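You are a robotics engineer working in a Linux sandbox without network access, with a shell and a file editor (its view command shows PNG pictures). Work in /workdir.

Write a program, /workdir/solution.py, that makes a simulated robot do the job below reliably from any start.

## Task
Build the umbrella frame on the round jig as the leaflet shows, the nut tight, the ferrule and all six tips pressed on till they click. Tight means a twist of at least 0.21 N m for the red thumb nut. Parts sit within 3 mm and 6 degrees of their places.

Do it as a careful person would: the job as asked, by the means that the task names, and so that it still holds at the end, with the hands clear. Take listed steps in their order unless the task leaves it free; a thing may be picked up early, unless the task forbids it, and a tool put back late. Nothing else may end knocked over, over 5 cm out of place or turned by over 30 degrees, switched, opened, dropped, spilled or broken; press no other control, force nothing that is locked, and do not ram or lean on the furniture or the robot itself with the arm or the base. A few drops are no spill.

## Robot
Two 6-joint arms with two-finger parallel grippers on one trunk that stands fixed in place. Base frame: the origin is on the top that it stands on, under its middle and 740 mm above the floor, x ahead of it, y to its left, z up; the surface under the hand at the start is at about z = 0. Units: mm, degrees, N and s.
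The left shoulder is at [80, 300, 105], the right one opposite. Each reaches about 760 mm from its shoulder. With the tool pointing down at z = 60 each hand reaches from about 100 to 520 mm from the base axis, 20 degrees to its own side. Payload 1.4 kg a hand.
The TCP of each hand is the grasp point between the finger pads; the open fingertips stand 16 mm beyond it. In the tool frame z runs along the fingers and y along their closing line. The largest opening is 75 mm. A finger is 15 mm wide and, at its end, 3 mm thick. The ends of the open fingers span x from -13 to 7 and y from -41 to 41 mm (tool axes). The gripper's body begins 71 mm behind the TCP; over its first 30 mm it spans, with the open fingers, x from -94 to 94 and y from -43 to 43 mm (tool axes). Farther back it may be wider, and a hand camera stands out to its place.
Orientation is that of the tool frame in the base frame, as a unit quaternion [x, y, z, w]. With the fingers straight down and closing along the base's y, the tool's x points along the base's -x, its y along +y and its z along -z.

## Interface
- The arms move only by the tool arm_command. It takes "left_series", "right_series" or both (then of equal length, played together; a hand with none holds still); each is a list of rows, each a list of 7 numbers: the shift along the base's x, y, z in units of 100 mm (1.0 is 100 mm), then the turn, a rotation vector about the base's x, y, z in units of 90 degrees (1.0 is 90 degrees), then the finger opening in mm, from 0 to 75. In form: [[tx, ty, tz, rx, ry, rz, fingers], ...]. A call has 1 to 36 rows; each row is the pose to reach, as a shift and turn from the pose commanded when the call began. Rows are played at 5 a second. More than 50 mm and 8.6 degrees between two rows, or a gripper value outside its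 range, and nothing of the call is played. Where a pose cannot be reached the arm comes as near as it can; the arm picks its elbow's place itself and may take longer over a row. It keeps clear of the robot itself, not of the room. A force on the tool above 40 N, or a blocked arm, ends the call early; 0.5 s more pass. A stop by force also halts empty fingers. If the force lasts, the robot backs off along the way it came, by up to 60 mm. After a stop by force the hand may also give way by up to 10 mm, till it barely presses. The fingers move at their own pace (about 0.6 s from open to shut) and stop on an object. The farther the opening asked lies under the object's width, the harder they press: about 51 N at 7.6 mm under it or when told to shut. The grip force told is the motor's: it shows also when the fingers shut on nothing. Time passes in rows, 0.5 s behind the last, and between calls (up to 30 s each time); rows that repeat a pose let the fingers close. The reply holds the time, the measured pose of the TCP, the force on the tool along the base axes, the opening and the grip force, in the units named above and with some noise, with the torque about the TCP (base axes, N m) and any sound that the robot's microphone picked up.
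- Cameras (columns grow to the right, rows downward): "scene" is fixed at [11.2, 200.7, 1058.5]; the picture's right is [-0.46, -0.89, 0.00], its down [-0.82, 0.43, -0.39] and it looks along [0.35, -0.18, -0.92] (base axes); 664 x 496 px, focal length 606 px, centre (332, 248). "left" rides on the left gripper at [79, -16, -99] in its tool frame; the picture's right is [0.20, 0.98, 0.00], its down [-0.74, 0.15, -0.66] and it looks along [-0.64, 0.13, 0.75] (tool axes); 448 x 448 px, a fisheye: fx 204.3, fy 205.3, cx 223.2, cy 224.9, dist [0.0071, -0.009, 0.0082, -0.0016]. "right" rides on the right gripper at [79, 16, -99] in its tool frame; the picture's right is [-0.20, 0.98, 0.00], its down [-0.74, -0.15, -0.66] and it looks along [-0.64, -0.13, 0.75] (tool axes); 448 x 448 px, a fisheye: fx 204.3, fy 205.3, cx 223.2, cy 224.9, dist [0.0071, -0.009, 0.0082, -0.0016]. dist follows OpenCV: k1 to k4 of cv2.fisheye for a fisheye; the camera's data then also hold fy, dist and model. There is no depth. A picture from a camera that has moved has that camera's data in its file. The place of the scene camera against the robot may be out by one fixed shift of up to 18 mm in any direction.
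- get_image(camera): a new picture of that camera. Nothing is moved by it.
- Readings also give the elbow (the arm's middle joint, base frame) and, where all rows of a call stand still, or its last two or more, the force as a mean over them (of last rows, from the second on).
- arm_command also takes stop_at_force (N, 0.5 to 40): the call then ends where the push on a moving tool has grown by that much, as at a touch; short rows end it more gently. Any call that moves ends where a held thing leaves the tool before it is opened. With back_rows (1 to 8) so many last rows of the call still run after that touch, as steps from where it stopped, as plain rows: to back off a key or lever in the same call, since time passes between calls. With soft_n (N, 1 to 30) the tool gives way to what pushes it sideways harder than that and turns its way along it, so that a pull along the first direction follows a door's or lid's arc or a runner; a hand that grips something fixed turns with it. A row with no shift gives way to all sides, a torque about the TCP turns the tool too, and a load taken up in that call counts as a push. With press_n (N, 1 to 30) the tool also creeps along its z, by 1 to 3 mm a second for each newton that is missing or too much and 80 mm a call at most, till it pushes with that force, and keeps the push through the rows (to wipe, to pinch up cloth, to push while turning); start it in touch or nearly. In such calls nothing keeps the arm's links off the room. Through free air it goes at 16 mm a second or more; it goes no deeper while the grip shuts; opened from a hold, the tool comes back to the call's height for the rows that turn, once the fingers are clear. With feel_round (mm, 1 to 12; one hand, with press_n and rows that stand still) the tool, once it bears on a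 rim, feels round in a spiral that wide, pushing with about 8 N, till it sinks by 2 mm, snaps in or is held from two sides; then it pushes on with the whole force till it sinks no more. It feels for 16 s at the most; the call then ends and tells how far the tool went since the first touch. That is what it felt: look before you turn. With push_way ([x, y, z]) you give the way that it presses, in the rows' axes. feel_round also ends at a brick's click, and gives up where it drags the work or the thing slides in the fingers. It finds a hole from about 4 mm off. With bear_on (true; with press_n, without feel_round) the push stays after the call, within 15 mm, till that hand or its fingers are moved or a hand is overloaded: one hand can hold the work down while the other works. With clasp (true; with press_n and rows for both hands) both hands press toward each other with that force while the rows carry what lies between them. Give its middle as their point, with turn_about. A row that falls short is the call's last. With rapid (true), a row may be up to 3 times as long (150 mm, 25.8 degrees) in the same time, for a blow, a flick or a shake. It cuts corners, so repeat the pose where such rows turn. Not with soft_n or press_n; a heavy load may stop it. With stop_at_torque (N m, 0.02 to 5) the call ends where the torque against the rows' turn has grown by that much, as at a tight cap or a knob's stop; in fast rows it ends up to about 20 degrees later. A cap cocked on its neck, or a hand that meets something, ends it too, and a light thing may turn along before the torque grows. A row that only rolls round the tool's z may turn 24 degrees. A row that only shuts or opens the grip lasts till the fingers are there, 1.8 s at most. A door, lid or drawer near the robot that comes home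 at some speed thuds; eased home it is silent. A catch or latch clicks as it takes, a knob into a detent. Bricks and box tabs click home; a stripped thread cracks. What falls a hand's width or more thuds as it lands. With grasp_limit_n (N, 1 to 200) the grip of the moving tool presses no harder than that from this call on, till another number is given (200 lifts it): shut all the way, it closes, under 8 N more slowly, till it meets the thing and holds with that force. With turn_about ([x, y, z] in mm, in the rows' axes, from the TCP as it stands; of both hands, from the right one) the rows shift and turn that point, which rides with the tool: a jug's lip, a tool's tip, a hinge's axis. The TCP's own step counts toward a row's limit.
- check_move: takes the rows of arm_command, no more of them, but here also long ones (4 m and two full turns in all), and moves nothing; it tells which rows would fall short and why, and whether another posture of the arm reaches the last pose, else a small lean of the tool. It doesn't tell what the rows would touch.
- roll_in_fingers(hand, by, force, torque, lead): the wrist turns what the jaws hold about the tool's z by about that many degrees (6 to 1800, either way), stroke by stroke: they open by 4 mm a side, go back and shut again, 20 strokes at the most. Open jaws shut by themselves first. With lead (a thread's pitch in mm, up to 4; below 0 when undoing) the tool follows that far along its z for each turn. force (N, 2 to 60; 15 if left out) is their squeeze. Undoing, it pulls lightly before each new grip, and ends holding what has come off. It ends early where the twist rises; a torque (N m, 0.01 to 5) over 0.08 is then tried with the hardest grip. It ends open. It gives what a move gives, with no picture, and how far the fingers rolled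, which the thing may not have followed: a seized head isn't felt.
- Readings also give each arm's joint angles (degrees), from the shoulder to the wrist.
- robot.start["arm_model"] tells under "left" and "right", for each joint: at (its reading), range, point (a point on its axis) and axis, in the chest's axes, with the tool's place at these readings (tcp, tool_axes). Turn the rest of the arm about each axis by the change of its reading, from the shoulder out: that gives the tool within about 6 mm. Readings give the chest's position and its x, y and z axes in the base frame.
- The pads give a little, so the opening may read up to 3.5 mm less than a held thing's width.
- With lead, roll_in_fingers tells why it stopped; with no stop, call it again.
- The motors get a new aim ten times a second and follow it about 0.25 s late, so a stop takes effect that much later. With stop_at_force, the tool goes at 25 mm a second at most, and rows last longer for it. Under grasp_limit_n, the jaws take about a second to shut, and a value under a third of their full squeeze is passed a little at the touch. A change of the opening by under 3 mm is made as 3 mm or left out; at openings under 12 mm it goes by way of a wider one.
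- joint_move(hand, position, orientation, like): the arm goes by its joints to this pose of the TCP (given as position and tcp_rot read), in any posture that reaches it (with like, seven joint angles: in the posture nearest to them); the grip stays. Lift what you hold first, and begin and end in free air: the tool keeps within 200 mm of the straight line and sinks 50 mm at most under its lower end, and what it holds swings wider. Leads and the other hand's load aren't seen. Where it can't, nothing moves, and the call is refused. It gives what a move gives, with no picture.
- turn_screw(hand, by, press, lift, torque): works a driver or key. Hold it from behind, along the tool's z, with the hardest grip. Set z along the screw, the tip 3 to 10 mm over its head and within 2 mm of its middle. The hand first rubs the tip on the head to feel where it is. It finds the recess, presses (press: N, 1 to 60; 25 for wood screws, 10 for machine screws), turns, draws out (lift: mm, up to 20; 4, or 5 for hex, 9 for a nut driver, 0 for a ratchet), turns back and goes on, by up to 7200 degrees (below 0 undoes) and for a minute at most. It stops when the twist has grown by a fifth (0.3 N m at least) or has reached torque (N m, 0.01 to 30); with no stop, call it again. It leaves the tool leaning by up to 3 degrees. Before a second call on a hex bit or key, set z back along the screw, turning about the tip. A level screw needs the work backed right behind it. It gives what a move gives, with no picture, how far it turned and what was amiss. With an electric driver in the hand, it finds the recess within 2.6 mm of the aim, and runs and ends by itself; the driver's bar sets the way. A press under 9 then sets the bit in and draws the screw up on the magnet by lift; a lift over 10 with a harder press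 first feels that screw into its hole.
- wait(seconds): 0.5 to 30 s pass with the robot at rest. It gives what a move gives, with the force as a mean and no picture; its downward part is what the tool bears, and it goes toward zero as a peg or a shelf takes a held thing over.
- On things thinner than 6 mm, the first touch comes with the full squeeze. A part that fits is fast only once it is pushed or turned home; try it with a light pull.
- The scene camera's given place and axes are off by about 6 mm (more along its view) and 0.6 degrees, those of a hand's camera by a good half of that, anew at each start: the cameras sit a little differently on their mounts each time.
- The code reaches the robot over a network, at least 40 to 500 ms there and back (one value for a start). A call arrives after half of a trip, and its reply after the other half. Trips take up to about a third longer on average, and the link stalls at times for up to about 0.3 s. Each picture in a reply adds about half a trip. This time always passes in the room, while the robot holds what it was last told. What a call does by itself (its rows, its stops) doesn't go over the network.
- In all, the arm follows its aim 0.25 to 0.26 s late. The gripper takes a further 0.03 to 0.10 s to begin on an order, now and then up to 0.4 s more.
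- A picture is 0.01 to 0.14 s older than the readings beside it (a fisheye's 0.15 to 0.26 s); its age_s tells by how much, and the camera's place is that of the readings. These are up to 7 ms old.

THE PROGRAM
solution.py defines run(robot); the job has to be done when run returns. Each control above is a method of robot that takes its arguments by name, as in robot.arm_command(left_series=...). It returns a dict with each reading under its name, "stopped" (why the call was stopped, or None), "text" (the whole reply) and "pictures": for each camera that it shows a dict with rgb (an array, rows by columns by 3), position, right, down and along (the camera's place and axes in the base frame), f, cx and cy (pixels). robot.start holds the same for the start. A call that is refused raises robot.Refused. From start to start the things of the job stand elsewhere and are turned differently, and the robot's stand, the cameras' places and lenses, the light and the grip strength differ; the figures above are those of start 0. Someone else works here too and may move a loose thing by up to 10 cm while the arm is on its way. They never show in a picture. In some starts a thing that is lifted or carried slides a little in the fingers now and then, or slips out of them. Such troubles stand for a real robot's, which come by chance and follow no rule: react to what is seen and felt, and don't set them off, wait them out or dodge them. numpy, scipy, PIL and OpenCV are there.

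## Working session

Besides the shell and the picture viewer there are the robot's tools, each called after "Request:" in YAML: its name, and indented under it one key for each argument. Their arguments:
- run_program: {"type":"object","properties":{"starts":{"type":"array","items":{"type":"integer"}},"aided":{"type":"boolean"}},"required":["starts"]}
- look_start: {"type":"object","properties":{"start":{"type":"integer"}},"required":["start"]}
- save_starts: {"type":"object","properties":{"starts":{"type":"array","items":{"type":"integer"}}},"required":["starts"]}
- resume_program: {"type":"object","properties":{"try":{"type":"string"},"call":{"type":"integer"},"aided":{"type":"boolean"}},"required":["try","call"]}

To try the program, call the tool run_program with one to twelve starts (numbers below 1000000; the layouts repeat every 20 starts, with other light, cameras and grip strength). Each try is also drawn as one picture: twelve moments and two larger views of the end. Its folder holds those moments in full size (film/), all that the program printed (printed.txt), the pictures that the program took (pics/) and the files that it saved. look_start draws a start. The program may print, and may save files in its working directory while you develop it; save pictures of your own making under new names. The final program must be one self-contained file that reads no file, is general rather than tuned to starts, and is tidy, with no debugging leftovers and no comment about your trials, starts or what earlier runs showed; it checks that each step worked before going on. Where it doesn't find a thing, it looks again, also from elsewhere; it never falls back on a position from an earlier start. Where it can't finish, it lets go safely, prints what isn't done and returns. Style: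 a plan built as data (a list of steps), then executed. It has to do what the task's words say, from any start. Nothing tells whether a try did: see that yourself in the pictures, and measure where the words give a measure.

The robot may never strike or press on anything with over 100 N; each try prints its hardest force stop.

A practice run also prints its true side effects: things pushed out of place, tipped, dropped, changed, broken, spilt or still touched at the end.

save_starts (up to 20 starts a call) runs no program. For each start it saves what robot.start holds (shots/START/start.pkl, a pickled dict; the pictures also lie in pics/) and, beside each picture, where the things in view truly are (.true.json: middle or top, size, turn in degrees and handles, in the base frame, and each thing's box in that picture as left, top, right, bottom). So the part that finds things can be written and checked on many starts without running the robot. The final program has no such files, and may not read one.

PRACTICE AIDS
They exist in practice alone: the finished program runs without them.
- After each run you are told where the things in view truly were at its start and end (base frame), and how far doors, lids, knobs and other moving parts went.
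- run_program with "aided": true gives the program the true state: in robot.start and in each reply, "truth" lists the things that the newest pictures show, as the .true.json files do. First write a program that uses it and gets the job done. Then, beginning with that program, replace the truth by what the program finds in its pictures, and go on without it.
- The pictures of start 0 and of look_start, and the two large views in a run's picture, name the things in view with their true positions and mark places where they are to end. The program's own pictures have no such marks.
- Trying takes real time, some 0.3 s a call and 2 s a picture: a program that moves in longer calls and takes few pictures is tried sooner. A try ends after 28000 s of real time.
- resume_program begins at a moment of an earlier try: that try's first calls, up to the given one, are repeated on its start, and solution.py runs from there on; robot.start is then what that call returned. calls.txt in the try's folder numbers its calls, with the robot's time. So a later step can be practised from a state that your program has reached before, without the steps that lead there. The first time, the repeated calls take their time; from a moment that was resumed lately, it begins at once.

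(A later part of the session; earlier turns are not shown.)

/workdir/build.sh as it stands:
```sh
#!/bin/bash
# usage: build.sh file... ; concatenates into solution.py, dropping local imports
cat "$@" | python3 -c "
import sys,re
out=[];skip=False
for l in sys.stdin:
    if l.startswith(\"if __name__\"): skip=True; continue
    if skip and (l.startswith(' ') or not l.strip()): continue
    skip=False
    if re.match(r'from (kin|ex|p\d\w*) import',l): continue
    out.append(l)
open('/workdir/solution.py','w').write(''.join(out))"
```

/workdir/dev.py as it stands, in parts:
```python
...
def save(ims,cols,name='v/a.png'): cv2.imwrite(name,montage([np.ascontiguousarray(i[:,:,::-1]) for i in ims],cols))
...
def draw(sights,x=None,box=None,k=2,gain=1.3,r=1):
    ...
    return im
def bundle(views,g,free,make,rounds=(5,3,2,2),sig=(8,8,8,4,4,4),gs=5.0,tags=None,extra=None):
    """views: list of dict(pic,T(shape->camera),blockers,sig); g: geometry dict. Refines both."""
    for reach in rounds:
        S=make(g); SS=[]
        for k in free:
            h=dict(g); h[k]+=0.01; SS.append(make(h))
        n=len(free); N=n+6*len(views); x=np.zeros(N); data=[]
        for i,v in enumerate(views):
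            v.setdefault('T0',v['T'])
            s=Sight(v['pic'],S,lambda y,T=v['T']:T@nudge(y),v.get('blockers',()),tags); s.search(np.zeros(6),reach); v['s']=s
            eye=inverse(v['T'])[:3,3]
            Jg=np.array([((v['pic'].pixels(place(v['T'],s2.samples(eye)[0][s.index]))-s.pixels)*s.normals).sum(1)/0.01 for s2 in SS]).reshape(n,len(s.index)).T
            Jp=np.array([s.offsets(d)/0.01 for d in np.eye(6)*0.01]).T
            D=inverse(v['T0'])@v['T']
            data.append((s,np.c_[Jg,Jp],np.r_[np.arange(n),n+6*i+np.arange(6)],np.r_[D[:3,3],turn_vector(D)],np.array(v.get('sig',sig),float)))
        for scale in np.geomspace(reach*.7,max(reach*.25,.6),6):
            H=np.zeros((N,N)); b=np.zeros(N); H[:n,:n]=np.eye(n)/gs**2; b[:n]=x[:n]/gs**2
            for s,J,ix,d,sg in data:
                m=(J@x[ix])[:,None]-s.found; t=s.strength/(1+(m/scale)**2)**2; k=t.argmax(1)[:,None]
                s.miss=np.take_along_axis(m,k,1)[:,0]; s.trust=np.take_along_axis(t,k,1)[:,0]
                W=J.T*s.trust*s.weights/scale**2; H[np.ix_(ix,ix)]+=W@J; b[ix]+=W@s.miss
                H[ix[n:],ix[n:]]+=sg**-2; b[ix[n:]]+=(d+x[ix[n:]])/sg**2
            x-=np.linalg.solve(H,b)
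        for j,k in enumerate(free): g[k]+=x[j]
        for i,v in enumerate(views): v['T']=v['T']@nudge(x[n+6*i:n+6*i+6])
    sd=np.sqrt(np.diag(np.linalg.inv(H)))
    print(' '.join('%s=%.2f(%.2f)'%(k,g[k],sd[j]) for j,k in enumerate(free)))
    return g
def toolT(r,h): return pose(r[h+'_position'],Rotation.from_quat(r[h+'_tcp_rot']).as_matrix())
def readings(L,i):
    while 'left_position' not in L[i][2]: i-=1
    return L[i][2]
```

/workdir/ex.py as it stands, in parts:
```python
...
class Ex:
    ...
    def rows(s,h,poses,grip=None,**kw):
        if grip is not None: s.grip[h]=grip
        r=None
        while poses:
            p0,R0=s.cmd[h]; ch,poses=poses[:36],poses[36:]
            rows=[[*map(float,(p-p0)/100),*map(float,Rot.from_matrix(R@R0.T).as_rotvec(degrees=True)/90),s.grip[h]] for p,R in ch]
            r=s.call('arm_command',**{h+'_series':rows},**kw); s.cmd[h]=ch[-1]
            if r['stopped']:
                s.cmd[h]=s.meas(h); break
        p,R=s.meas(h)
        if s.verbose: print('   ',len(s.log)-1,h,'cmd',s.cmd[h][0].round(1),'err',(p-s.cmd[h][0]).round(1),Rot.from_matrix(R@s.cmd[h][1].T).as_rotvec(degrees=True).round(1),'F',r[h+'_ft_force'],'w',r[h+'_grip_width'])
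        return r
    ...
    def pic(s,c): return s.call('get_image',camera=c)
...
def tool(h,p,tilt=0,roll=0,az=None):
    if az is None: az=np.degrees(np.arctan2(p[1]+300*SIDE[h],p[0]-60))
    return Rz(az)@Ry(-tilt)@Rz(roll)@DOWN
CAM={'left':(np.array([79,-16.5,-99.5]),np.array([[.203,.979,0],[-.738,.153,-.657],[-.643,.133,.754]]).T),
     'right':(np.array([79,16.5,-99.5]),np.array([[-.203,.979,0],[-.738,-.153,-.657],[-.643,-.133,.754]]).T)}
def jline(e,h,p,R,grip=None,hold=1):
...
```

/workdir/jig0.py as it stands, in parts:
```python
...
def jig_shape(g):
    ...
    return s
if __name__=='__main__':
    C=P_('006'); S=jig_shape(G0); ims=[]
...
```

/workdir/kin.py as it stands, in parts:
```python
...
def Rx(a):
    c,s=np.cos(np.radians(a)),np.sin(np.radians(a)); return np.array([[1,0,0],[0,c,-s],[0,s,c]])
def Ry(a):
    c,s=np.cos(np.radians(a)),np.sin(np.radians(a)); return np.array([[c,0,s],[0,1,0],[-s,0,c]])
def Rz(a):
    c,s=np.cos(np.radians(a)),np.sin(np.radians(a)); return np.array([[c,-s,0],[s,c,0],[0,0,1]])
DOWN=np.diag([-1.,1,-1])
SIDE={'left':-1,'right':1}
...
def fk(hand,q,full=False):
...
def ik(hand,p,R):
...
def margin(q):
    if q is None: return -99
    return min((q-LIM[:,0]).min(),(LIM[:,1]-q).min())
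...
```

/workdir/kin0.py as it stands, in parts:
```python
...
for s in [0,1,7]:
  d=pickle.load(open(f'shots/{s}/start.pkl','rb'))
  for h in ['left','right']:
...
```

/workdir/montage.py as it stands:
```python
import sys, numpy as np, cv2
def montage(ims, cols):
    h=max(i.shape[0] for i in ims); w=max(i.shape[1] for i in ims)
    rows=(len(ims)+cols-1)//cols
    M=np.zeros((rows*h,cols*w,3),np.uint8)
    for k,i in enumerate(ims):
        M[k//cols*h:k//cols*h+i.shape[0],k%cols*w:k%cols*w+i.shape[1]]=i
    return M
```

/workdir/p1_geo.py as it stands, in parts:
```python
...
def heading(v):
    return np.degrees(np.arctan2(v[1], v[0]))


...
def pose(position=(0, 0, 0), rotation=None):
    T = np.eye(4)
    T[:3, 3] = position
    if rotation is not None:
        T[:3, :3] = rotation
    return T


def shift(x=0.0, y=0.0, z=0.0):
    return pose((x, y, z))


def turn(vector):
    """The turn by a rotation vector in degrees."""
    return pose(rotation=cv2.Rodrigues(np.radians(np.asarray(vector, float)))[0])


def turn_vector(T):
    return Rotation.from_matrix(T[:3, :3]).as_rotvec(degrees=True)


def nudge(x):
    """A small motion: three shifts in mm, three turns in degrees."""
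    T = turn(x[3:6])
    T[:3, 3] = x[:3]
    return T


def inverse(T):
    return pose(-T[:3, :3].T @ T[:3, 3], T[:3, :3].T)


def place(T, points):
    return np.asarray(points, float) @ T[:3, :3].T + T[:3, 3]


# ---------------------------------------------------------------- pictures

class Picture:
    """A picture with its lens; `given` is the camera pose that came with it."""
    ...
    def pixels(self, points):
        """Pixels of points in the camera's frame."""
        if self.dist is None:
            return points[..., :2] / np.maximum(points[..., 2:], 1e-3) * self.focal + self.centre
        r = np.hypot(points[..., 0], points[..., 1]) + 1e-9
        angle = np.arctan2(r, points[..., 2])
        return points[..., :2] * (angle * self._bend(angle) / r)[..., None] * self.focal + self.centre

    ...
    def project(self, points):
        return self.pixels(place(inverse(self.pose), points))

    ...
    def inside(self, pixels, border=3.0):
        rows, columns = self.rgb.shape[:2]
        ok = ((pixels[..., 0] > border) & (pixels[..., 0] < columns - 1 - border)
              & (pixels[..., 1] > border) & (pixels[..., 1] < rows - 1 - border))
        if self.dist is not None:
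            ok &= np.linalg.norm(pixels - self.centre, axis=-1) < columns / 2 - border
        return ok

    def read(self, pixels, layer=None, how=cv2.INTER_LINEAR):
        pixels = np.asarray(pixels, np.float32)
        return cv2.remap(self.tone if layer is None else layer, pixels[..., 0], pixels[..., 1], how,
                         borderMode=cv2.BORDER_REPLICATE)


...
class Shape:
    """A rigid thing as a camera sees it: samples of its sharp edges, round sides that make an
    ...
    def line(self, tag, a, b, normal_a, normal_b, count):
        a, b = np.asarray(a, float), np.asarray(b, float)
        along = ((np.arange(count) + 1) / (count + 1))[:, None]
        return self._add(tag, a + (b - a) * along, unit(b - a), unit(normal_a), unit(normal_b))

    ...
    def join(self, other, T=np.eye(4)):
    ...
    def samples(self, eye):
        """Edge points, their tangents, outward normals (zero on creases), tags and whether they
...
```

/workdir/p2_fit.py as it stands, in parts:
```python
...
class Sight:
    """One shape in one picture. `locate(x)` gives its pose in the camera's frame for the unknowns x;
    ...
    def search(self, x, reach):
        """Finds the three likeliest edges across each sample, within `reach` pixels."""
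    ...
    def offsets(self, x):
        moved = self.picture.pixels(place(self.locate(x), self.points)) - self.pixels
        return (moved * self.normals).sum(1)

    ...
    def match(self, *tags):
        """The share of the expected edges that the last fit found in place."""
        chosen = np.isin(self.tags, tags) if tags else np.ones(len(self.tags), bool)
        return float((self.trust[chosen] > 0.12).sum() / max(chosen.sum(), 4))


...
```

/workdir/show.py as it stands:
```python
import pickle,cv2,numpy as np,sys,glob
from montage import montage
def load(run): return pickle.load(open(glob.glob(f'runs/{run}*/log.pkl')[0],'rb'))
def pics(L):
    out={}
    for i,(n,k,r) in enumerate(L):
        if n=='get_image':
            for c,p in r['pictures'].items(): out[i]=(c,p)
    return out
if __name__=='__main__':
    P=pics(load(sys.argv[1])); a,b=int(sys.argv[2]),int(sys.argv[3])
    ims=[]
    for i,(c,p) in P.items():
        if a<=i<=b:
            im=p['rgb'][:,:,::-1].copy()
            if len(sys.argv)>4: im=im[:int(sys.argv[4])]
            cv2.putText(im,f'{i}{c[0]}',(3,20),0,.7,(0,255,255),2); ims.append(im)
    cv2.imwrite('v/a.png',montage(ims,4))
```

```bash
cd /workdir; rm -f v/a.png; python3 - <<'E'
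s=open('dev.py').read()
a=s.index('def bundle'); b=s.index('def toolT')
s=s[:a]+'''def bundle(views,g,free,make,rounds=(5,3,2,2),sig=(8,8,8,4,4,4),gs=5.0,tags=None,quiet=False):
    """views: dict(pic,T(shape->camera),blockers,sig,arg,group); g: geometry dict. Refines both."""
    groups={}
    for i,v in enumerate(views): groups.setdefault(v.setdefault('group',('v',i)),len(groups))
    for reach in rounds:
        cache={}
        def shapes(arg):
            if arg not in cache: cache[arg]=[make({**g,**({k:g[k]+0.01} if k else {})},*arg) for k in [None]+free]
            return cache[arg]
        n=len(free); N=n+6*len(groups); x=np.zeros(N); data=[]; done=set()
        for v in views:
            v.setdefault('T0',v['T']); S,*SS=shapes(v.get('arg',())); i=groups[v['group']]
            s=Sight(v['pic'],S,lambda y,T=v['T']:T@nudge(y),v.get('blockers',()),tags); s.search(np.zeros(6),reach); v['s']=s
            eye=inverse(v['T'])[:3,3]
            Jg=np.array([((v['pic'].pixels(place(v['T'],s2.samples(eye)[0][s.index]))-s.pixels)*s.normals).sum(1)/0.01 for s2 in SS]).reshape(n,len(s.index)).T
            Jp=np.array([s.offsets(d)/0.01 for d in np.eye(6)*0.01]).T
            D=inverse(v['T0'])@v['T']
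            data.append((s,np.c_[Jg,Jp],np.r_[np.arange(n),n+6*i+np.arange(6)],np.r_[D[:3,3],turn_vector(D)],np.array(v.get('sig',sig),float)*(1e4 if i in done else 1))); done.add(i)
        for scale in np.geomspace(reach*.7,max(reach*.25,.6),6):
            H=np.zeros((N,N)); b=np.zeros(N); H[:n,:n]=np.eye(n)/gs**2; b[:n]=x[:n]/gs**2
            for s,J,ix,d,sg in data:
                m=(J@x[ix])[:,None]-s.found; t=s.strength/(1+(m/scale)**2)**2; k=t.argmax(1)[:,None]
                s.miss=np.take_along_axis(m,k,1)[:,0]; s.trust=np.take_along_axis(t,k,1)[:,0]
                W=J.T*s.trust*s.weights/scale**2; H[np.ix_(ix,ix)]+=W@J; b[ix]+=W@s.miss
                H[ix[n:],ix[n:]]+=sg**-2; b[ix[n:]]+=(d+x[ix[n:]])/sg**2
            x-=np.linalg.solve(H,b)
        for j,k in enumerate(free): g[k]+=x[j]
        for v in views:
            i=groups[v['group']]; v['T']=v['T']@nudge(x[n+6*i:n+6*i+6])
    sd=np.sqrt(np.diag(np.linalg.inv(H)))
    if free and not quiet: print(' '.join('%s=%.2f(%.2f)'%(k,g[k],sd[j]) for j,k in enumerate(free)))
    return g
def report(v):
    d=inverse(v['T0'])@v['T']; s=v['s']
    return '%s %s match %.2f rms %.2f'%(d[:3,3],turn_vector(d),s.match(),np.sqrt(np.average(s.miss**2,weights=s.trust+1e-9)))
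'''+s[b:]
open('dev.py','w').write(s)
E
cat > fing.py <<'E'
from dev import *
ZF=[15,8,0,-8,-20,-35,-50]; ZB=[14,7,0,-8,-18,-30]
g={}
for i,z in enumerate(ZF): g[f'fx{i}']=5.5; g[f'fy{i}']=float(np.interp(-z,[-15,3,53],[2,5,23]))
for i,z in enumerate(ZB): g[f'bx{i}']=float(np.interp(-z,[-15,-8,10,37],[-1,-9,-23,-41])); g[f'by{i}']=0.
g['tz']=16.;g['tx']=4.
def make(g,w):
    s=Shape()
    for sy in (1,-1):
        F=[(g[f'fx{i}'],sy*(w/2+g[f'fy{i}']),z) for i,z in enumerate(ZF)]
        B=[(g[f'bx{i}'],sy*(w/2+g[f'by{i}']),z) for i,z in enumerate(ZB)]
        for a,b in zip(F,F[1:]): s.line('front',a,b,X,sy*Y,5)
        for a,b in zip(B,B[1:]): s.line('back',a,b,-sy*Y,-sy*Y+0.001,4)
        s.line('tip',(g['tx'],sy*(w/2),g['tz']),(g['tx'],sy*(w/2+2.5),g['tz']),X,Z,1)
    return s
def view(pic,r,h,group):
    return dict(pic=pic,T=inverse(pic.given)@toolT(r,h),arg=(float(round(r[h+'_grip_width'])),),group=group,sig=(2,2,2,.3,.3,.3))
if __name__=='__main__':
    views=[]
    for s in range(20):
        d=pickle.load(open(f'shots/{s}/start.pkl','rb'))
        for h in ('left','right'): views.append(view(Picture(d['pictures'][h]),d,h,(s,h)))
    for run,st,ids in (('006',19,(54,60,62,64,66,68)),('004',9,(80,63))):
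        L=load(run); P=pics(L)
        for i in ids: views.append(view(Picture(P[i][1]),readings(L,i),P[i][0],(run,P[i][0])))
    bundle(views,g,[],make,(9,6))
    fr=[k for k in g if k not in ('tx',)]
    bundle(views,g,[k for k in fr if k[:2] in('fy','bx','tz')],make,(6,4,3),gs=2)
    bundle(views,g,fr,make,(3,3,2,2,2),gs=1)
    D=np.array([np.r_[(inverse(v['T0'])@v['T'])[:3,3],turn_vector(inverse(v['T0'])@v['T']),v['s'].match()] for v in views[:40]])
    print(D[::2].mean(0),D[1::2].mean(0),D.std(0),D[:,6].min())
    for v in views[40:]: print(v['arg'],report(v))
    save([draw([views[i]['s']],box=(90,170,370,340),k=2.2,gain=1.6) for i in (0,1,22,40,41,42,43,44,46)],3)
E
python3 fing.py
```

```text
fy0=2.03(0.11) fy1=3.48(0.10) fy2=4.94(0.08) fy3=6.04(0.09) fy4=9.99(0.14) fy5=16.56(0.14) fy6=22.60(0.14) bx0=-7.09(0.42) bx1=-13.53(0.35) bx2=-19.39(0.29) bx3=-24.71(0.27) bx4=-31.59(0.30) bx5=-40.35(0.36) tz=16.40(0.29)
fx0=6.04(0.29) fy0=2.79(0.18) fx1=5.94(0.25) fy1=4.15(0.13) fx2=6.12(0.24) fy2=5.49(0.13) fx3=5.42(0.24) fy3=7.17(0.13) fx4=6.27(0.25) fy4=10.76(0.19) fx5=5.96(0.27) fy5=17.52(0.22) fx6=5.81(0.29) fy6=23.75(0.24) bx0=-6.99(0.61) by0=0.12(0.13) bx1=-13.64(0.51) by1=0.16(0.11) bx2=-19.53(0.47) by2=0.21(0.11) bx3=-27.05(0.48) by3=0.81(0.11) bx4=-35.84(0.49) by4=1.35(0.12) bx5=-46.51(0.58) by5=2.06(0.14) tz=18.40(0.40)
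[-0.17 -0.38 -1.55  0.13 -0.    0.02  0.92] [-0.18  0.04  0.08  0.06  0.04  0.01  0.97] [2.74 2.22 3.11 0.18 0.12 0.1  0.12] 0.3431372549019608
(0.0,) [-4.69 -3.12  0.19] [ 0.07 -0.3  -0.03] match 0.81 rms 0.23
(75.0,) [-2.53 -2.2   1.12] [-0.18 -0.03  0.23] match 0.98 rms 0.16
(0.0,) [-2.53 -2.2   1.12] [-0.18 -0.03  0.23] match 0.01 rms 1.11
(12.0,) [-2.53 -2.2   1.12] [-0.18 -0.03  0.23] match 0.93 rms 1.12
(30.0,) [-2.53 -2.2   1.12] [-0.18 -0.03  0.23] match 0.99 rms 0.16
(50.0,) [-2.53 -2.2   1.12] [-0.18 -0.03  0.23] match 0.98 rms 0.19
(0.0,) [ 4.7  -2.58 -2.19] [ 0.18 -0.2  -0.33] match 0.61 rms 0.27
(75.0,) [ 4.7  -2.58 -2.19] [ 0.18 -0.2  -0.33] match 0.36 rms 0.27
```

View /workdir/v/a.png

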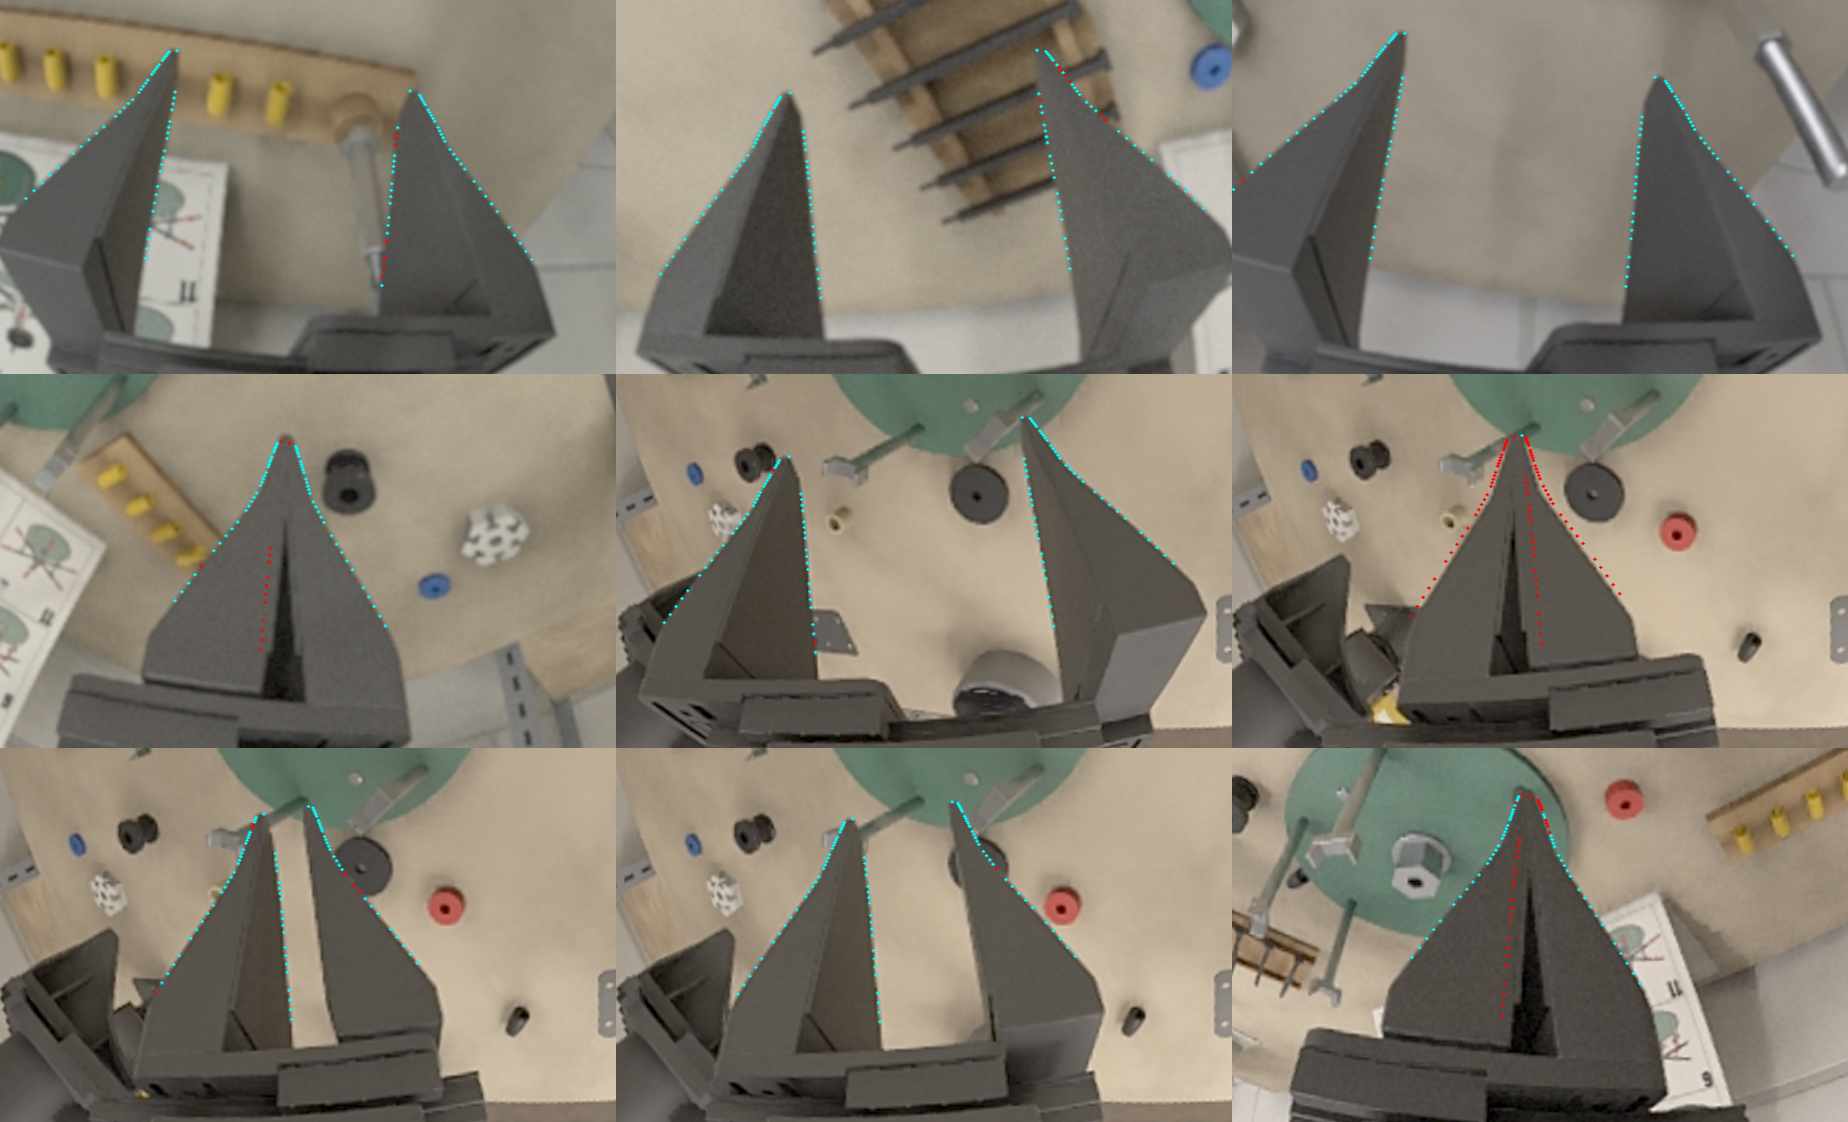

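```bash
cd /workdir; cat > t1.py <<'E'
def run(robot):
    e=Ex(robot); rng=np.random.default_rng(1)
    jig={11:(362,-41),-88:(355,-125),-293:(378,45)}[round(robot.start['pictures']['scene']['position'][0])]
    J=np.array([*jig,40.])
    for h in SIDE:
        s=SIDE[h]; p=np.array([330,-300*s,185.]); e.line(h,p,tool(h,p,8))
    for h in SIDE:
        s=SIDE[h]; p=np.array([230,-400*s,185.]); jline(e,h,p,tool(h,p,8))
    for h in SIDE:
        s=SIDE[h]; poses=[]
        while len(poses)<34:
            low=len(poses)>=26
            p=np.array([rng.uniform(130,430),rng.uniform(min(-380*s,J[1]+60*s),max(-380*s,J[1]+60*s)),rng.uniform(185,250)])
            R=Rz(rng.uniform(-180,180))@Ry(rng.uniform(-40,35))@Rx(rng.uniform(-30,30))@DOWN
            if low:
                p=np.array([rng.uniform(170,250),-s*rng.uniform(170,330),rng.uniform(75,100)])
                R=Rz(rng.uniform(-180,180))@Ry(rng.uniform(-15,10))@Rx(rng.uniform(-10,10))@DOWN
                if np.linalg.norm(p[:2]-J[:2])<245 or margin(ik(h,[p[0],p[1],175],R))<2: continue
            q=ik(h,p,R)
            if margin(q)<4 or q[1]<-25: continue
            c=p+R@CAM[h][0]; d=(R@CAM[h][1]).T@(J-c)
            if not low and (c[2]<200 or fk(h,q,True)[2][3][0]>470): continue
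            if abs(np.degrees(np.arctan2(d[0],d[2])))>30 or not -35<np.degrees(np.arctan2(d[1],d[2]))<(5 if low else -12): continue
            poses.append((p,R,low))
        for p,R,low in poses:
            top=np.array([p[0],p[1],175.])
            q0=ik(h,*e.cmd[h]); q1=ik(h,top if low else p,R)
            if min(fk(h,q0+(q1-q0)*t)[0][2] for t in np.linspace(0,1,10))<168:
                qm=(q0+q1)/2; qm[2]-=12; qm[3]=min(qm[3],86); jline(e,h,*fk(h,qm),hold=0)
            jline(e,h,top if low else p,R,hold=2)
            if low: e.line(h,p,hold=2)
            e.pic(h)
            if low: e.line(h,top,hold=0)
        p=np.array([J[0]-20,J[1]-15*s,185]); R=tool(h,p,28); jline(e,h,p,R,hold=2); e.pic(h)
        for ax in range(3):
            for d in (1,1,1,1,1,-1,-1,-1,-1,-1):
                p=p+np.eye(3)[ax]*d; e.line(h,p,hold=1)
                if jig[0]==362: e.pic(h)
        p=np.array([230,-400*s,185.]); jline(e,h,p,tool(h,p,8))
    e.save()
E
./build.sh kin.py ex.py t1.py
```

```text
(no output)
```

Request:
run_program:
  starts: [0,3,18]

```text
start 0: the program ran to its end; ended at 505 s after 298 calls; force stops 0; side effects: none; picture: runs/008_start0/film.png
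truly, at the start (base frame, mm): umbrella shaft middle [473.0, 346.0, 81.0], turned -92.0 degrees; black runner middle [571.0, 433.0, 16.0], turned -175.0 degrees; cream spacer middle [139.0, 198.0, 10.0], turned 159.0 degrees; white crown middle [288.0, 211.0, 8.0], turned -165.0 degrees; black rib middle [367.0, -299.0, 20.0], turned 109.0 degrees; black rib middle [404.0, -290.0, 20.0], turned 109.0 degrees; black rib middle [441.0, -280.0, 20.0], turned 109.0 degrees; black rib middle [475.0, -262.0, 20.0], turned 109.0 degrees; black rib middle [512.0, -253.0, 20.0], turned 109.0 degrees; black rib middle [549.0, -244.0, 20.0], turned 109.0 degrees; black cover middle [184.0, 13.0, 4.0], turned -19.0 degrees; blue washer middle [481.0, -116.0, 4.0], turned -67.0 degrees; yellow tip middle [473.0, 301.0, 16.0], turned -92.0 degrees; yellow tip middle [471.0, 268.0, 16.0], turned -92.0 degrees; yellow tip middle [470.0, 235.0, 16.0], turned -92.0 degrees; yellow tip middle [469.0, 202.0, 16.0], turned -92.0 degrees
truly, at the end (base frame, mm): umbrella shaft middle [473.0, 346.0, 81.0], turned -92.0 degrees; black runner middle [571.0, 433.0, 16.0], turned -175.0 degrees; cream spacer middle [139.0, 198.0, 10.0], turned 159.0 degrees; white crown middle [288.0, 211.0, 8.0], turned -165.0 degrees; black rib middle [367.0, -299.0, 20.0], turned 109.0 degrees; black rib middle [404.0, -290.0, 20.0], turned 109.0 degrees; black rib middle [441.0, -280.0, 20.0], turned 109.0 degrees; black rib middle [475.0, -262.0, 20.0], turned 109.0 degrees; black rib middle [512.0, -253.0, 20.0], turned 109.0 degrees; black rib middle [549.0, -244.0, 20.0], turned 109.0 degrees; black cover middle [184.0, 13.0, 4.0], turned -19.0 degrees; blue washer middle [481.0, -116.0,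 4.0], turned -67.0 degrees; yellow tip middle [473.0, 301.0, 16.0], turned -92.0 degrees; yellow tip middle [471.0, 268.0, 16.0], turned -92.0 degrees; yellow tip middle [470.0, 235.0, 16.0], turned -92.0 degrees; yellow tip middle [469.0, 202.0, 16.0], turned -92.0 degrees

start 3: the simulator could not run this start; take another

start 18: the program ran to its end; ended at 409 s after 238 calls; force stops 0; side effects: none; picture: runs/008_start18/film.png
truly, at the start (base frame, mm): umbrella shaft middle [451.0, 462.0, 81.0], turned -90.0 degrees; black runner middle [480.0, 159.0, 16.0], turned -96.0 degrees; cream spacer middle [289.0, 409.0, 10.0], turned 6.0 degrees; white crown middle [542.0, 392.0, 8.0], turned 89.0 degrees; black rib middle [317.0, -273.0, 20.0], turned 99.0 degrees; black rib middle [355.0, -269.0, 20.0], turned 99.0 degrees; black rib middle [393.0, -266.0, 20.0], turned 99.0 degrees; black rib middle [430.0, -254.0, 20.0], turned 99.0 degrees; black rib middle [468.0, -251.0, 20.0], turned 99.0 degrees; black rib middle [506.0, -247.0, 20.0], turned 99.0 degrees; blue washer middle [252.0, 316.0, 4.0], turned -159.0 degrees; yellow tip middle [452.0, 417.0, 16.0], turned -90.0 degrees; yellow tip middle [452.0, 384.0, 16.0], turned -90.0 degrees; yellow tip middle [452.0, 351.0, 16.0], turned -90.0 degrees; yellow tip middle [453.0, 318.0, 16.0], turned -90.0 degrees; yellow tip middle [453.0, 285.0, 16.0], turned -90.0 degrees
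truly, at the end (base frame, mm): umbrella shaft middle [451.0, 462.0, 81.0], turned -90.0 degrees; black runner middle [480.0, 159.0, 16.0], turned -96.0 degrees; cream spacer middle [289.0, 409.0, 10.0], turned 6.0 degrees; white crown middle [542.0, 392.0, 8.0], turned 89.0 degrees; black rib middle [317.0, -273.0, 20.0], turned 99.0 degrees; black rib middle [355.0, -269.0, 20.0], turned 99.0 degrees; black rib middle [393.0, -266.0, 20.0], turned 99.0 degrees; black rib middle [430.0, -254.0, 20.0], turned 99.0 degrees; black rib middle [468.0, -251.0, 20.0], turned 99.0 degrees; black rib middle [506.0, -247.0, 20.0], turned 99.0 degrees; black cover middle [137.0, 388.0, 4.0], turned 123.0 degrees; blue washer middle [252.0, 316.0, 4.0], turned -159.0 degrees; yellow tip middle [452.0, 417.0, 16.0], turned -90.0 degrees; yellow tip middle [452.0, 384.0, 16.0], turned -90.0 degrees; yellow tip middle [452.0, 351.0, 16.0], turned -90.0 degrees; yellow tip middle [453.0, 318.0, 16.0], turned -90.0 degrees
```

```bash
cd /workdir; ls runs
```

```text
002_start1
003_start0
004_start9
005_start19
006_start19
007_start19
008_start0
008_start18
008_start3
```

```bash
cd /workdir; ls -la --time-style=full-iso runs/008_start*/ | head -40; cat runs/008_start3/printed.txt | tail -5; ls runs/008_start3/pics | tail -3; ps aux --sort=-%cpu | head -5
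```

```text
runs/008_start0/:
total 80384
drwxr-xr-x  4 agent agent     4096 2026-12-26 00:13:34.052987318 +0000 .
drwxr-xr-x 11 agent agent     4096 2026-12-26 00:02:58.688960520 +0000 ..
-rw-r--r--  1 agent agent     6745 1970-01-01 00:00:00.000000000 +0000 calls.txt
drwxr-xr-x  2 agent agent     4096 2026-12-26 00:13:32.232987241 +0000 film
-rw-r--r--  1 agent agent  1344625 1970-01-01 00:00:00.000000000 +0000 film.png
-rw-r--r--  1 agent agent 80923393 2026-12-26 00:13:22.080986813 +0000 log.pkl
drwxr-xr-x  2 agent agent    12288 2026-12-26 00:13:21.161330924 +0000 pics
-rw-r--r--  1 agent agent        0 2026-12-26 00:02:58.978585275 +0000 printed.txt
-rw-r--r--  1 agent agent     6638 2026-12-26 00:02:58.695500302 +0000 solution.py

runs/008_start18/:
total 45064
drwxr-xr-x  4 agent agent     4096 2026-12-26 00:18:55.533000878 +0000 .
drwxr-xr-x 11 agent agent     4096 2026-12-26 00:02:58.688960520 +0000 ..
-rw-r--r--  1 agent agent     5422 1970-01-01 00:00:00.000000000 +0000 calls.txt
drwxr-xr-x  2 agent agent     4096 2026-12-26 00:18:55.517000877 +0000 film
-rw-r--r--  1 agent agent  1336694 1970-01-01 00:00:00.000000000 +0000 film.png
-rw-r--r--  1 agent agent 44770735 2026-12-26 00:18:46.785000509 +0000 log.pkl
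drwxr-xr-x  2 agent agent     4096 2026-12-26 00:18:37.547931241 +0000 pics
-rw-r--r--  1 agent agent        0 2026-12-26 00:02:58.554447791 +0000 printed.txt
-rw-r--r--  1 agent agent     6638 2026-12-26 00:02:58.270633178 +0000 solution.py

runs/008_start3/:
total 24
drwxr-xr-x  4 agent agent 4096 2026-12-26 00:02:58.804960524 +0000 .
drwxr-xr-x 11 agent agent 4096 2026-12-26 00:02:58.688960520 +0000 ..
drwxr-xr-x  2 agent agent 4096 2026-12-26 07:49:38.798141517 +0000 .link
drwxr-xr-x  2 agent agent 4096 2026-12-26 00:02:58.816581009 +0000 pics
-rw-r--r--  1 agent agent    0 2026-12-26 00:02:58.791544861 +0000 printed.txt
-rw-r--r--  1 agent agent 6638 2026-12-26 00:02:58.515498504 +0000 solution.py
000_right.png
000_scene.json
000_scene.png
USER       PID %CPU %MEM    VSZ   RSS TTY      STAT START   TIME COMMAND
root         1  0.1  0.3  64712 12764 ?        S<Ll Dec25   0:57 /process_api --firecracker-init --addr 0.0.0.0:2024 --max-ws-buffer-size 32768 --block-local-connections --log-vsock-port 5002 --control-vsock-port 5001 --listen-vsock-port 2024 --tcp-readiness-only --auth-required
root      1802  0.1  0.0      0     0 ?        I    07:49   0:00 [kdamond.0]
root        41  0.0  0.0      0     0 ?        S    Dec25   0:03 [kcompactd0]
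```

```bash
cd /workdir
cat > build.sh <<'E'
#!/bin/bash
# usage: [ALARM=s] build.sh file... ; concatenates into solution.py, dropping local imports; adds a watchdog unless ALARM=0
cat "$@" | ALARM=${ALARM:-900} python3 -c "
import sys,re,os
out=[];skip=False
for l in sys.stdin:
    if l.startswith(\"if __name__\"): skip=True; continue
    if skip and (l.startswith(' ') or not l.strip()): continue
    skip=False
    if re.match(r'from (kin|ex|p\d\w*) import',l): continue
    out.append(l)
a=int(os.environ['ALARM'])
if a: out.append('''

import signal as _signal
def _late(*a): raise SystemExit('watchdog')
_signal.signal(_signal.SIGALRM,_late); _signal.alarm(%d)
'''%a)
open('/workdir/solution.py','w').write(''.join(out))"
E
timeout 100 python3 -c "
from ex import *
rng=np.random.default_rng(1); J=np.array([355,-125,40.])
for h in SIDE:
  s=SIDE[h]; n=0
  for i in range(60000):
    p=np.array([rng.uniform(170,250),-s*rng.uniform(170,330),rng.uniform(75,100)])
    n+=np.linalg.norm(p[:2]-J[:2])>=245
  R=0
  for i in range(30000):
    p=np.array([rng.uniform(170,250),-s*rng.uniform(170,330),rng.uniform(75,100)])
    Rm=Rz(rng.uniform(-180,180))@Ry(rng.uniform(-15,10))@Rx(rng.uniform(-10,10))@DOWN
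    if np.linalg.norm(p[:2]-J[:2])<245 or margin(ik(h,[p[0],p[1],175],Rm))<2: continue
    q=ik(h,p,Rm)
    if margin(q)<4 or q[1]<-25: continue
    c=p+Rm@CAM[h][0]; d=(Rm@CAM[h][1]).T@(J-c)
    if abs(np.degrees(np.arctan2(d[0],d[2])))>30 or not -35<np.degrees(np.arctan2(d[1],d[2]))<5: continue
    R+=1
  print(h,'accepted',R,'of 30000')
"; cd runs/008_start0/pics; ls -l --time-style=full-iso | awk '{print $7,$9}' | grep json | sed -n '4p;5p;6p;30p;31p;60p;61p;62p;70p;71p'
```

```text
left accepted 0 of 30000
right accepted 0 of 30000
00:00:00.000000000 008_left.json
00:00:00.000000000 010_left.json
00:00:00.000000000 013_left.json
00:00:00.000000000 074_left.json
00:00:00.000000000 079_left.json
00:00:00.000000000 158_left.json
00:00:00.000000000 160_left.json
00:00:00.000000000 162_left.json
00:00:00.000000000 182_right.json
00:00:00.000000000 184_right.json
```

```bash
cd /workdir; cat > kin1.py <<'E'
from jig0 import *
import fing, sys
from kin import fk,ik
k=1.0
g=dict(R=115,zt=9.04,rp=97.65,pr=4.73,boss=33.34,zb=39.25,fl=23.07,zf=12.86,hole=11.76,fw=12.64,fd=4.79,z0=97.12,z1=102.49,z2=109.97,fi=7.51,fi2=10.63,bolt=0)
S=jig_shape(g)
fg=dict(zip([f'fy{i}' for i in range(7)],[2.79,4.15,5.49,7.17,10.76,17.52,23.75])); fg.update({f'fx{i}':6. for i in range(7)})
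fg.update(zip([f'bx{i}' for i in range(6)],[-7,-13.6,-19.5,-27,-35.8,-46.5])); fg.update(zip([f'by{i}' for i in range(6)],[.12,.16,.21,.81,1.35,2.06])); fg.update(tz=18.4,tx=4)
FS=fing.make(fg,75)
def green(p):
    t=p.tone; return (t[...,1]>1.12*t[...,0])&(t[...,1]>t[...,2]*.98)&(t[...,1]>25)
def rough(pic,J):
    m=cv2.GaussianBlur(green(pic).astype(np.float32),(0,0),1)
    a=np.arange(90)*2*np.pi/90; ring=np.c_[np.cos(a),np.sin(a),0*a]
    best=None
    for dx in range(-45,46,3):
        for dy in range(-45,46,3):
            c=np.array([J[0]+dx,J[1]+dy,9]); u=pic.project(np.array([c+ring*108,c+ring*122])); v=pic.read(u,m)*pic.inside(u).all(0)
            s=(v[0]-v[1]).sum()
            if best is None or s>best[0]: best=(s,c)
    return best[1]
out={}
for run,J in (('008_start0',(362,-41)),('008_start18',(378,45))):
    L=load(run); P=pics(L); yaw=None
    for h in ('left','right'):
        ids=[i for i in P if P[i][0]==h]
        ss=[]
        for i in ids[:8]:
            p=Picture(P[i][1]); T=inverse(p.given)@toolT(readings(L,i),h); ss.append(Sight(p,FS,lambda x,T=T:T@nudge(x)))
        x,_=fit(ss,(3,3,3,.3,.3,.3),(12,8,4,2,2)); print(run,h,'mount',x,np.mean([s.match() for s in ss]))
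        rows=[]
        for i in ids:
            p=Picture(P[i][1]); r=readings(L,i); c=rough(p,J) if len(rows)<35 else c; T0=inverse(p.given)@shift(c[0],c[1])
            res=[]
            for y in (range(0,60,5) if yaw is None else (yaw-3,yaw,yaw+3)):
                s=Sight(p,S,lambda x:T0@turn(Z*y)@nudge(x)); x1,cov=fit([s],(8,8,8,3,3,3),(8,5,3,2)); res.append((s.match(),y+x1[5],s.locate(x1),cov))
            m,y,T,cov=max(res,key=lambda t:t[0])
            if yaw is None: yaw=y
            rows.append(dict(i=i,q=np.delete(r[h+'_joint angles'],2),tool=toolT(r,h),given=p.given,T=T,cov=cov,m=m,mount=x))
        out[run,h]=rows; print(yaw,np.array([r['m'] for r in rows[:35]]))
pickle.dump(out,open('kin1.pkl','wb'))
E
time timeout 500 python3 kin1.py
```

```text
008_start0 left mount [-4.3   0.71  0.3   0.15  0.05  0.07] 0.6764705882352942
31.881946359463498 [0.88 0.76 0.89 0.82 0.89 0.91 0.9  0.92 0.92 0.86 0.9  0.86 0.88 0.86 0.85 0.92 0.91 0.86 0.88 0.84 0.88 0.86 0.91 0.86 0.85 0.89 0.67 0.64 0.63 0.64 0.62 0.67 0.67
 0.67 0.41]
008_start0 right mount [-0.17  1.51 -6.78  0.03 -0.01 -0.01] 0.8088235294117647
31.881946359463498 [0.83 0.78 0.81 0.86 0.75 0.85 0.81 0.83 0.85 0.4  0.76 0.78 0.88 0.88 0.88 0.86 0.65 0.84 0.85 0.82 0.83 0.84 0.79 0.85 0.79 0.83 0.48 0.49 0.5  0.49 0.49 0.5  0.49
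 0.48 0.88]
008_start18 left mount [ 2.11 -1.71 -2.4   0.03 -0.32 -0.1 ] 0.670343137254902
29.54413045910783 [0.95 0.93 0.94 0.9  0.91 0.93 0.89 0.9  0.94 0.95 0.91 0.87 0.94 0.87 0.9  0.9  0.92 0.87 0.95 0.92 0.92 0.93 0.92 0.87 0.87 0.88 0.76 0.73 0.72 0.61 0.73 0.66 0.73
 0.61 0.93]
008_start18 right mount [-1.32  1.74  0.67  0.31  0.23 -0.29] 0.9301470588235294
29.54413045910783 [0.92 0.91 0.91 0.87 0.91 0.89 0.87 0.91 0.91 0.92 0.82 0.9  0.94 0.91 0.84 0.92 0.94 0.94 0.9  0.9  0.84 0.93 0.93 0.92 0.84 0.92 0.54 0.52 0.54 0.53 0.51 0.53 0.53
 0.53 0.93]
real	0m32.441s
user	0m31.398s
sys	0m0.376s
```

```bash
cd /workdir; cat > kin2.py <<'E'
from dev import *
from kin import fk,ik,SIDE,Rz,Ry,Rx
D=pickle.load(open('kin1.pkl','rb'))
def torques(h,q):
    p,R,(S,E,J,W)=fk(h,q,True); s=SIDE[h]
    G=p+R@[-40,0,-95]
    masses=[((S+E)/2,1.47),((E+J)/2,.98),((J+W)/2,.47),(W,.4),(G,.8)]
    y=Rz(s*q[0])@[0,1,0]; a4=q[1]+q[2]+q[3]-180; x5=Rz(s*q[0])@Ry(a4)@[-s,0,0]; z6=R[:,2]*s
    def t(o,ax,k): return sum(np.cross(c-o,[0,0,-9.81*m])@ax for c,m in masses[k:])/1000
    return np.array([0,t(S,y,0),t(E,y,1),t(J,y,2),t(W,x5,3),t(W,z6,4)])
def model(run,feats,verbose=True):
    rows=[(h,r) for h in ('left','right') for r in D[run,h][:35] if r['m']>0.6]
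    for h,r in rows: r['t']=torques(h,r['q']); r['M']=inverse(r['tool'])@r['given']; r['dT']=inverse(pose(*fk(h,r['q'])))@r['tool']
    W0=rows[0][1]['given']@rows[0][1]['T']; j0=shift(*W0[:2,3])@turn(Z*heading(W0[:,0]))
    nf=feats(rows[0][1]).shape[1]; n=nf+6
    def res(x,raw=False):
        Tj=j0@nudge([x[0],x[1],x[4],0,0,x[2]]); out=[]
        for h,r in rows:
            y=x[5+n*(h=='right'):][:n]
            T=pose(*fk(h,r['q']+feats(r)@y[6:]))@r['dT']@nudge(y[:6])@r['M']
            Tm=r['T'].copy(); Tm[:3,3]*=1+x[3]/100
            d=inverse(Tm)@inverse(T)@Tj; out.append(np.r_[d[:3,3],turn_vector(d)])
        out=np.array(out)
        if raw: return out
        pri=np.r_[x[4]/1,[x[5+n*k:][:n]/np.r_[3,3,3,.3,.3,.3,np.full(nf,3.)] for k in (0,1)][0],x[5+n:][:n]/np.r_[3,3,3,.3,.3,.3,np.full(nf,3.)]]
        return np.r_[(out/[.5,.5,.5,.15,.15,.15]).ravel(),pri]
    s=least_squares(res,np.zeros(5+2*n),loss='soft_l1'); o=res(s.x,True); hs=np.array([h for h,r in rows])
    print(run,'rms L',o[hs=='left'].std(0),'R',o[hs=='right'].std(0),'scale %.2f z %.2f'%(s.x[3],s.x[4]))
    if verbose:
        for k in (0,1): print('   mount',s.x[5+n*k:][:6],'par',s.x[5+n*k:][6:n])
    return rows,o
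if __name__=='__main__':
  for run in ('008_start0','008_start18'):
    model(run,lambda r:np.zeros((6,0)),False)
    model(run,lambda r:np.eye(6))
    model(run,lambda r:np.c_[np.eye(6),np.diag(r['t'])[:,1:]])
    model(run,lambda r:np.c_[np.eye(6),np.diag(r['t'])[:,1:],np.diag(np.tanh(r['t']/.05))[:,3:]])
    model(run,lambda r:np.c_[np.eye(6),np.diag(r['t'])[:,1:],np.diag(np.radians(r['q']-[30,20,80,60,90,0]))])
E
time timeout 500 python3 kin2.py
```

```text
008_start0 rms L [2.98 1.88 2.15 0.35 0.41 0.15] R [2.02 3.17 1.34 0.34 0.47 0.18] scale 1.72 z 8.79
008_start0 rms L [1.01 0.71 1.03 0.13 0.14 0.14] R [0.63 0.95 0.9  0.15 0.43 0.14] scale 2.68 z 0.80
   mount [ 5.22 -2.02 -1.99 -0.08 -0.35  0.03] par [-0.34  0.3  -0.14  0.8  -0.13 -2.84]
   mount [ 0.66 -0.25  3.6  -0.08 -0.31 -0.01] par [-0.22 -0.17  0.32  0.42  0.32 -1.59]
008_start0 rms L [1.02 0.7  1.07 0.13 0.14 0.13] R [0.57 0.97 0.82 0.14 0.45 0.15] scale 2.41 z 0.38
   mount [ 4.78 -2.22 -1.01 -0.08 -0.32  0.03] par [-0.25  0.18 -0.68  0.57 -0.07 -2.81  0.03  0.1   0.26 -0.22  1.85]
   mount [ 0.39 -0.22  2.86 -0.08 -0.31 -0.01] par [-0.26 -0.36  0.98 -0.08  0.31 -1.6   0.01 -0.02  0.08 -0.4   1.1 ]
008_start0 rms L [0.98 0.72 1.06 0.13 0.16 0.13] R [0.57 0.84 0.74 0.14 0.47 0.15] scale 2.46 z 0.38
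   mount [ 5.01 -2.27 -1.4  -0.06 -0.33  0.02] par [-0.31  0.07 -0.57  0.54 -0.08 -2.83  0.04  0.1   0.24 -0.63  0.03  0.02  0.12  0.27]
   mount [ 0.36 -0.23  3.06 -0.06 -0.32 -0.01] par [-0.18 -0.25  0.75 -0.01  0.32 -1.57  0.01 -0.    0.08 -1.4   0.03  0.02  0.23  0.2 ]
008_start0 rms L [0.99 0.71 1.08 0.13 0.15 0.14] R [0.59 0.9  0.89 0.14 0.45 0.15] scale 2.50 z -0.40
   mount [ 4.67 -2.18 -2.09 -0.12 -0.32  0.03] par [-0.11  1.36 -2.39 -0.01 -0.05 -2.81 -0.09  0.44  0.36 -1.61 -0.64 -0.14  0.96  0.1   0.79 -0.61 -0.03]
   mount [ 0.65 -0.12  2.59 -0.09 -0.32 -0.01] par [-0.4  -0.88  2.86 -0.25  0.33 -1.66  0.08 -0.31  0.16  0.17  0.46 -0.03 -0.08  0.38 -0.12  0.28 -0.04]
008_start18 rms L [3.67 2.33 1.46 0.57 0.35 0.16] R [3.87 4.41 2.98 0.74 0.98 0.46] scale 2.18 z 16.81
008_start18 rms L [0.63 0.56 0.76 0.58 0.13 0.11] R [0.42 0.77 0.39 0.1  0.09 0.12] scale 2.50 z 5.25
   mount [-1.7   1.04 -0.72 -0.11  0.22 -0.02] par [ 0.28  0.4  -1.24  1.72  0.05  0.23]
   mount [ 1.45 -1.26 -3.46 -0.14 -0.58  0.02] par [ 0.04 -0.04 -0.83  2.26  1.76  1.12]
008_start18 rms L [0.61 0.55 0.72 0.59 0.14 0.12] R [0.36 0.71 0.23 0.09 0.06 0.12] scale 2.39 z 3.80
   mount [-1.82  1.02  0.87 -0.1   0.24 -0.02] par [ 0.35  0.1  -1.29  1.58  0.05  0.25  0.03  0.04  0.19  0.32  2.93]
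   mount [ 1.09 -1.22 -2.58 -0.16 -0.54  0.03] par [ 0.06 -0.71 -0.94  1.87  1.78  1.18  0.04  0.14  0.08  0.16  2.43]
008_start18 rms L [0.62 0.54 0.72 0.59 0.14 0.12] R [0.35 0.68 0.24 0.09 0.05 0.13] scale 2.39 z 3.88
   mount [-1.79  1.01  0.85 -0.1   0.24 -0.02] par [ 0.37  0.13 -1.33  0.8   0.05  0.26  0.03  0.04  0.19  0.25  0.02  0.79  0.01  0.29]
   mount [ 1.11 -1.21 -2.63 -0.16 -0.54  0.03] par [ 0.06 -0.73 -0.95  0.95  1.78  1.18  0.05  0.14  0.08 -0.08  0.01  0.95  0.04  0.25]
008_start18 rms L [0.59 0.54 0.7  0.58 0.13 0.11] R [0.33 0.69 0.23 0.09 0.06 0.13] scale 2.24 z 4.35
   mount [-1.91  1.09  0.77 -0.11  0.26 -0.02] par [ 0.39 -0.23 -1.14  1.68  0.06  0.27  0.06  0.02  0.02  1.39 -0.31 -0.12 -0.53 -0.24 -0.27  0.49 -0.07]
   mount [ 0.93 -1.23 -2.26 -0.16 -0.54  0.03] par [ 0.08 -0.7  -0.81  2.02  1.78  1.18  0.05  0.09  0.06 -0.09  1.07 -0.08 -0.05  0.01 -0.13 -0.17 -0.03]
real	0m56.046s
user	1m10.458s
sys	0m0.139s
```

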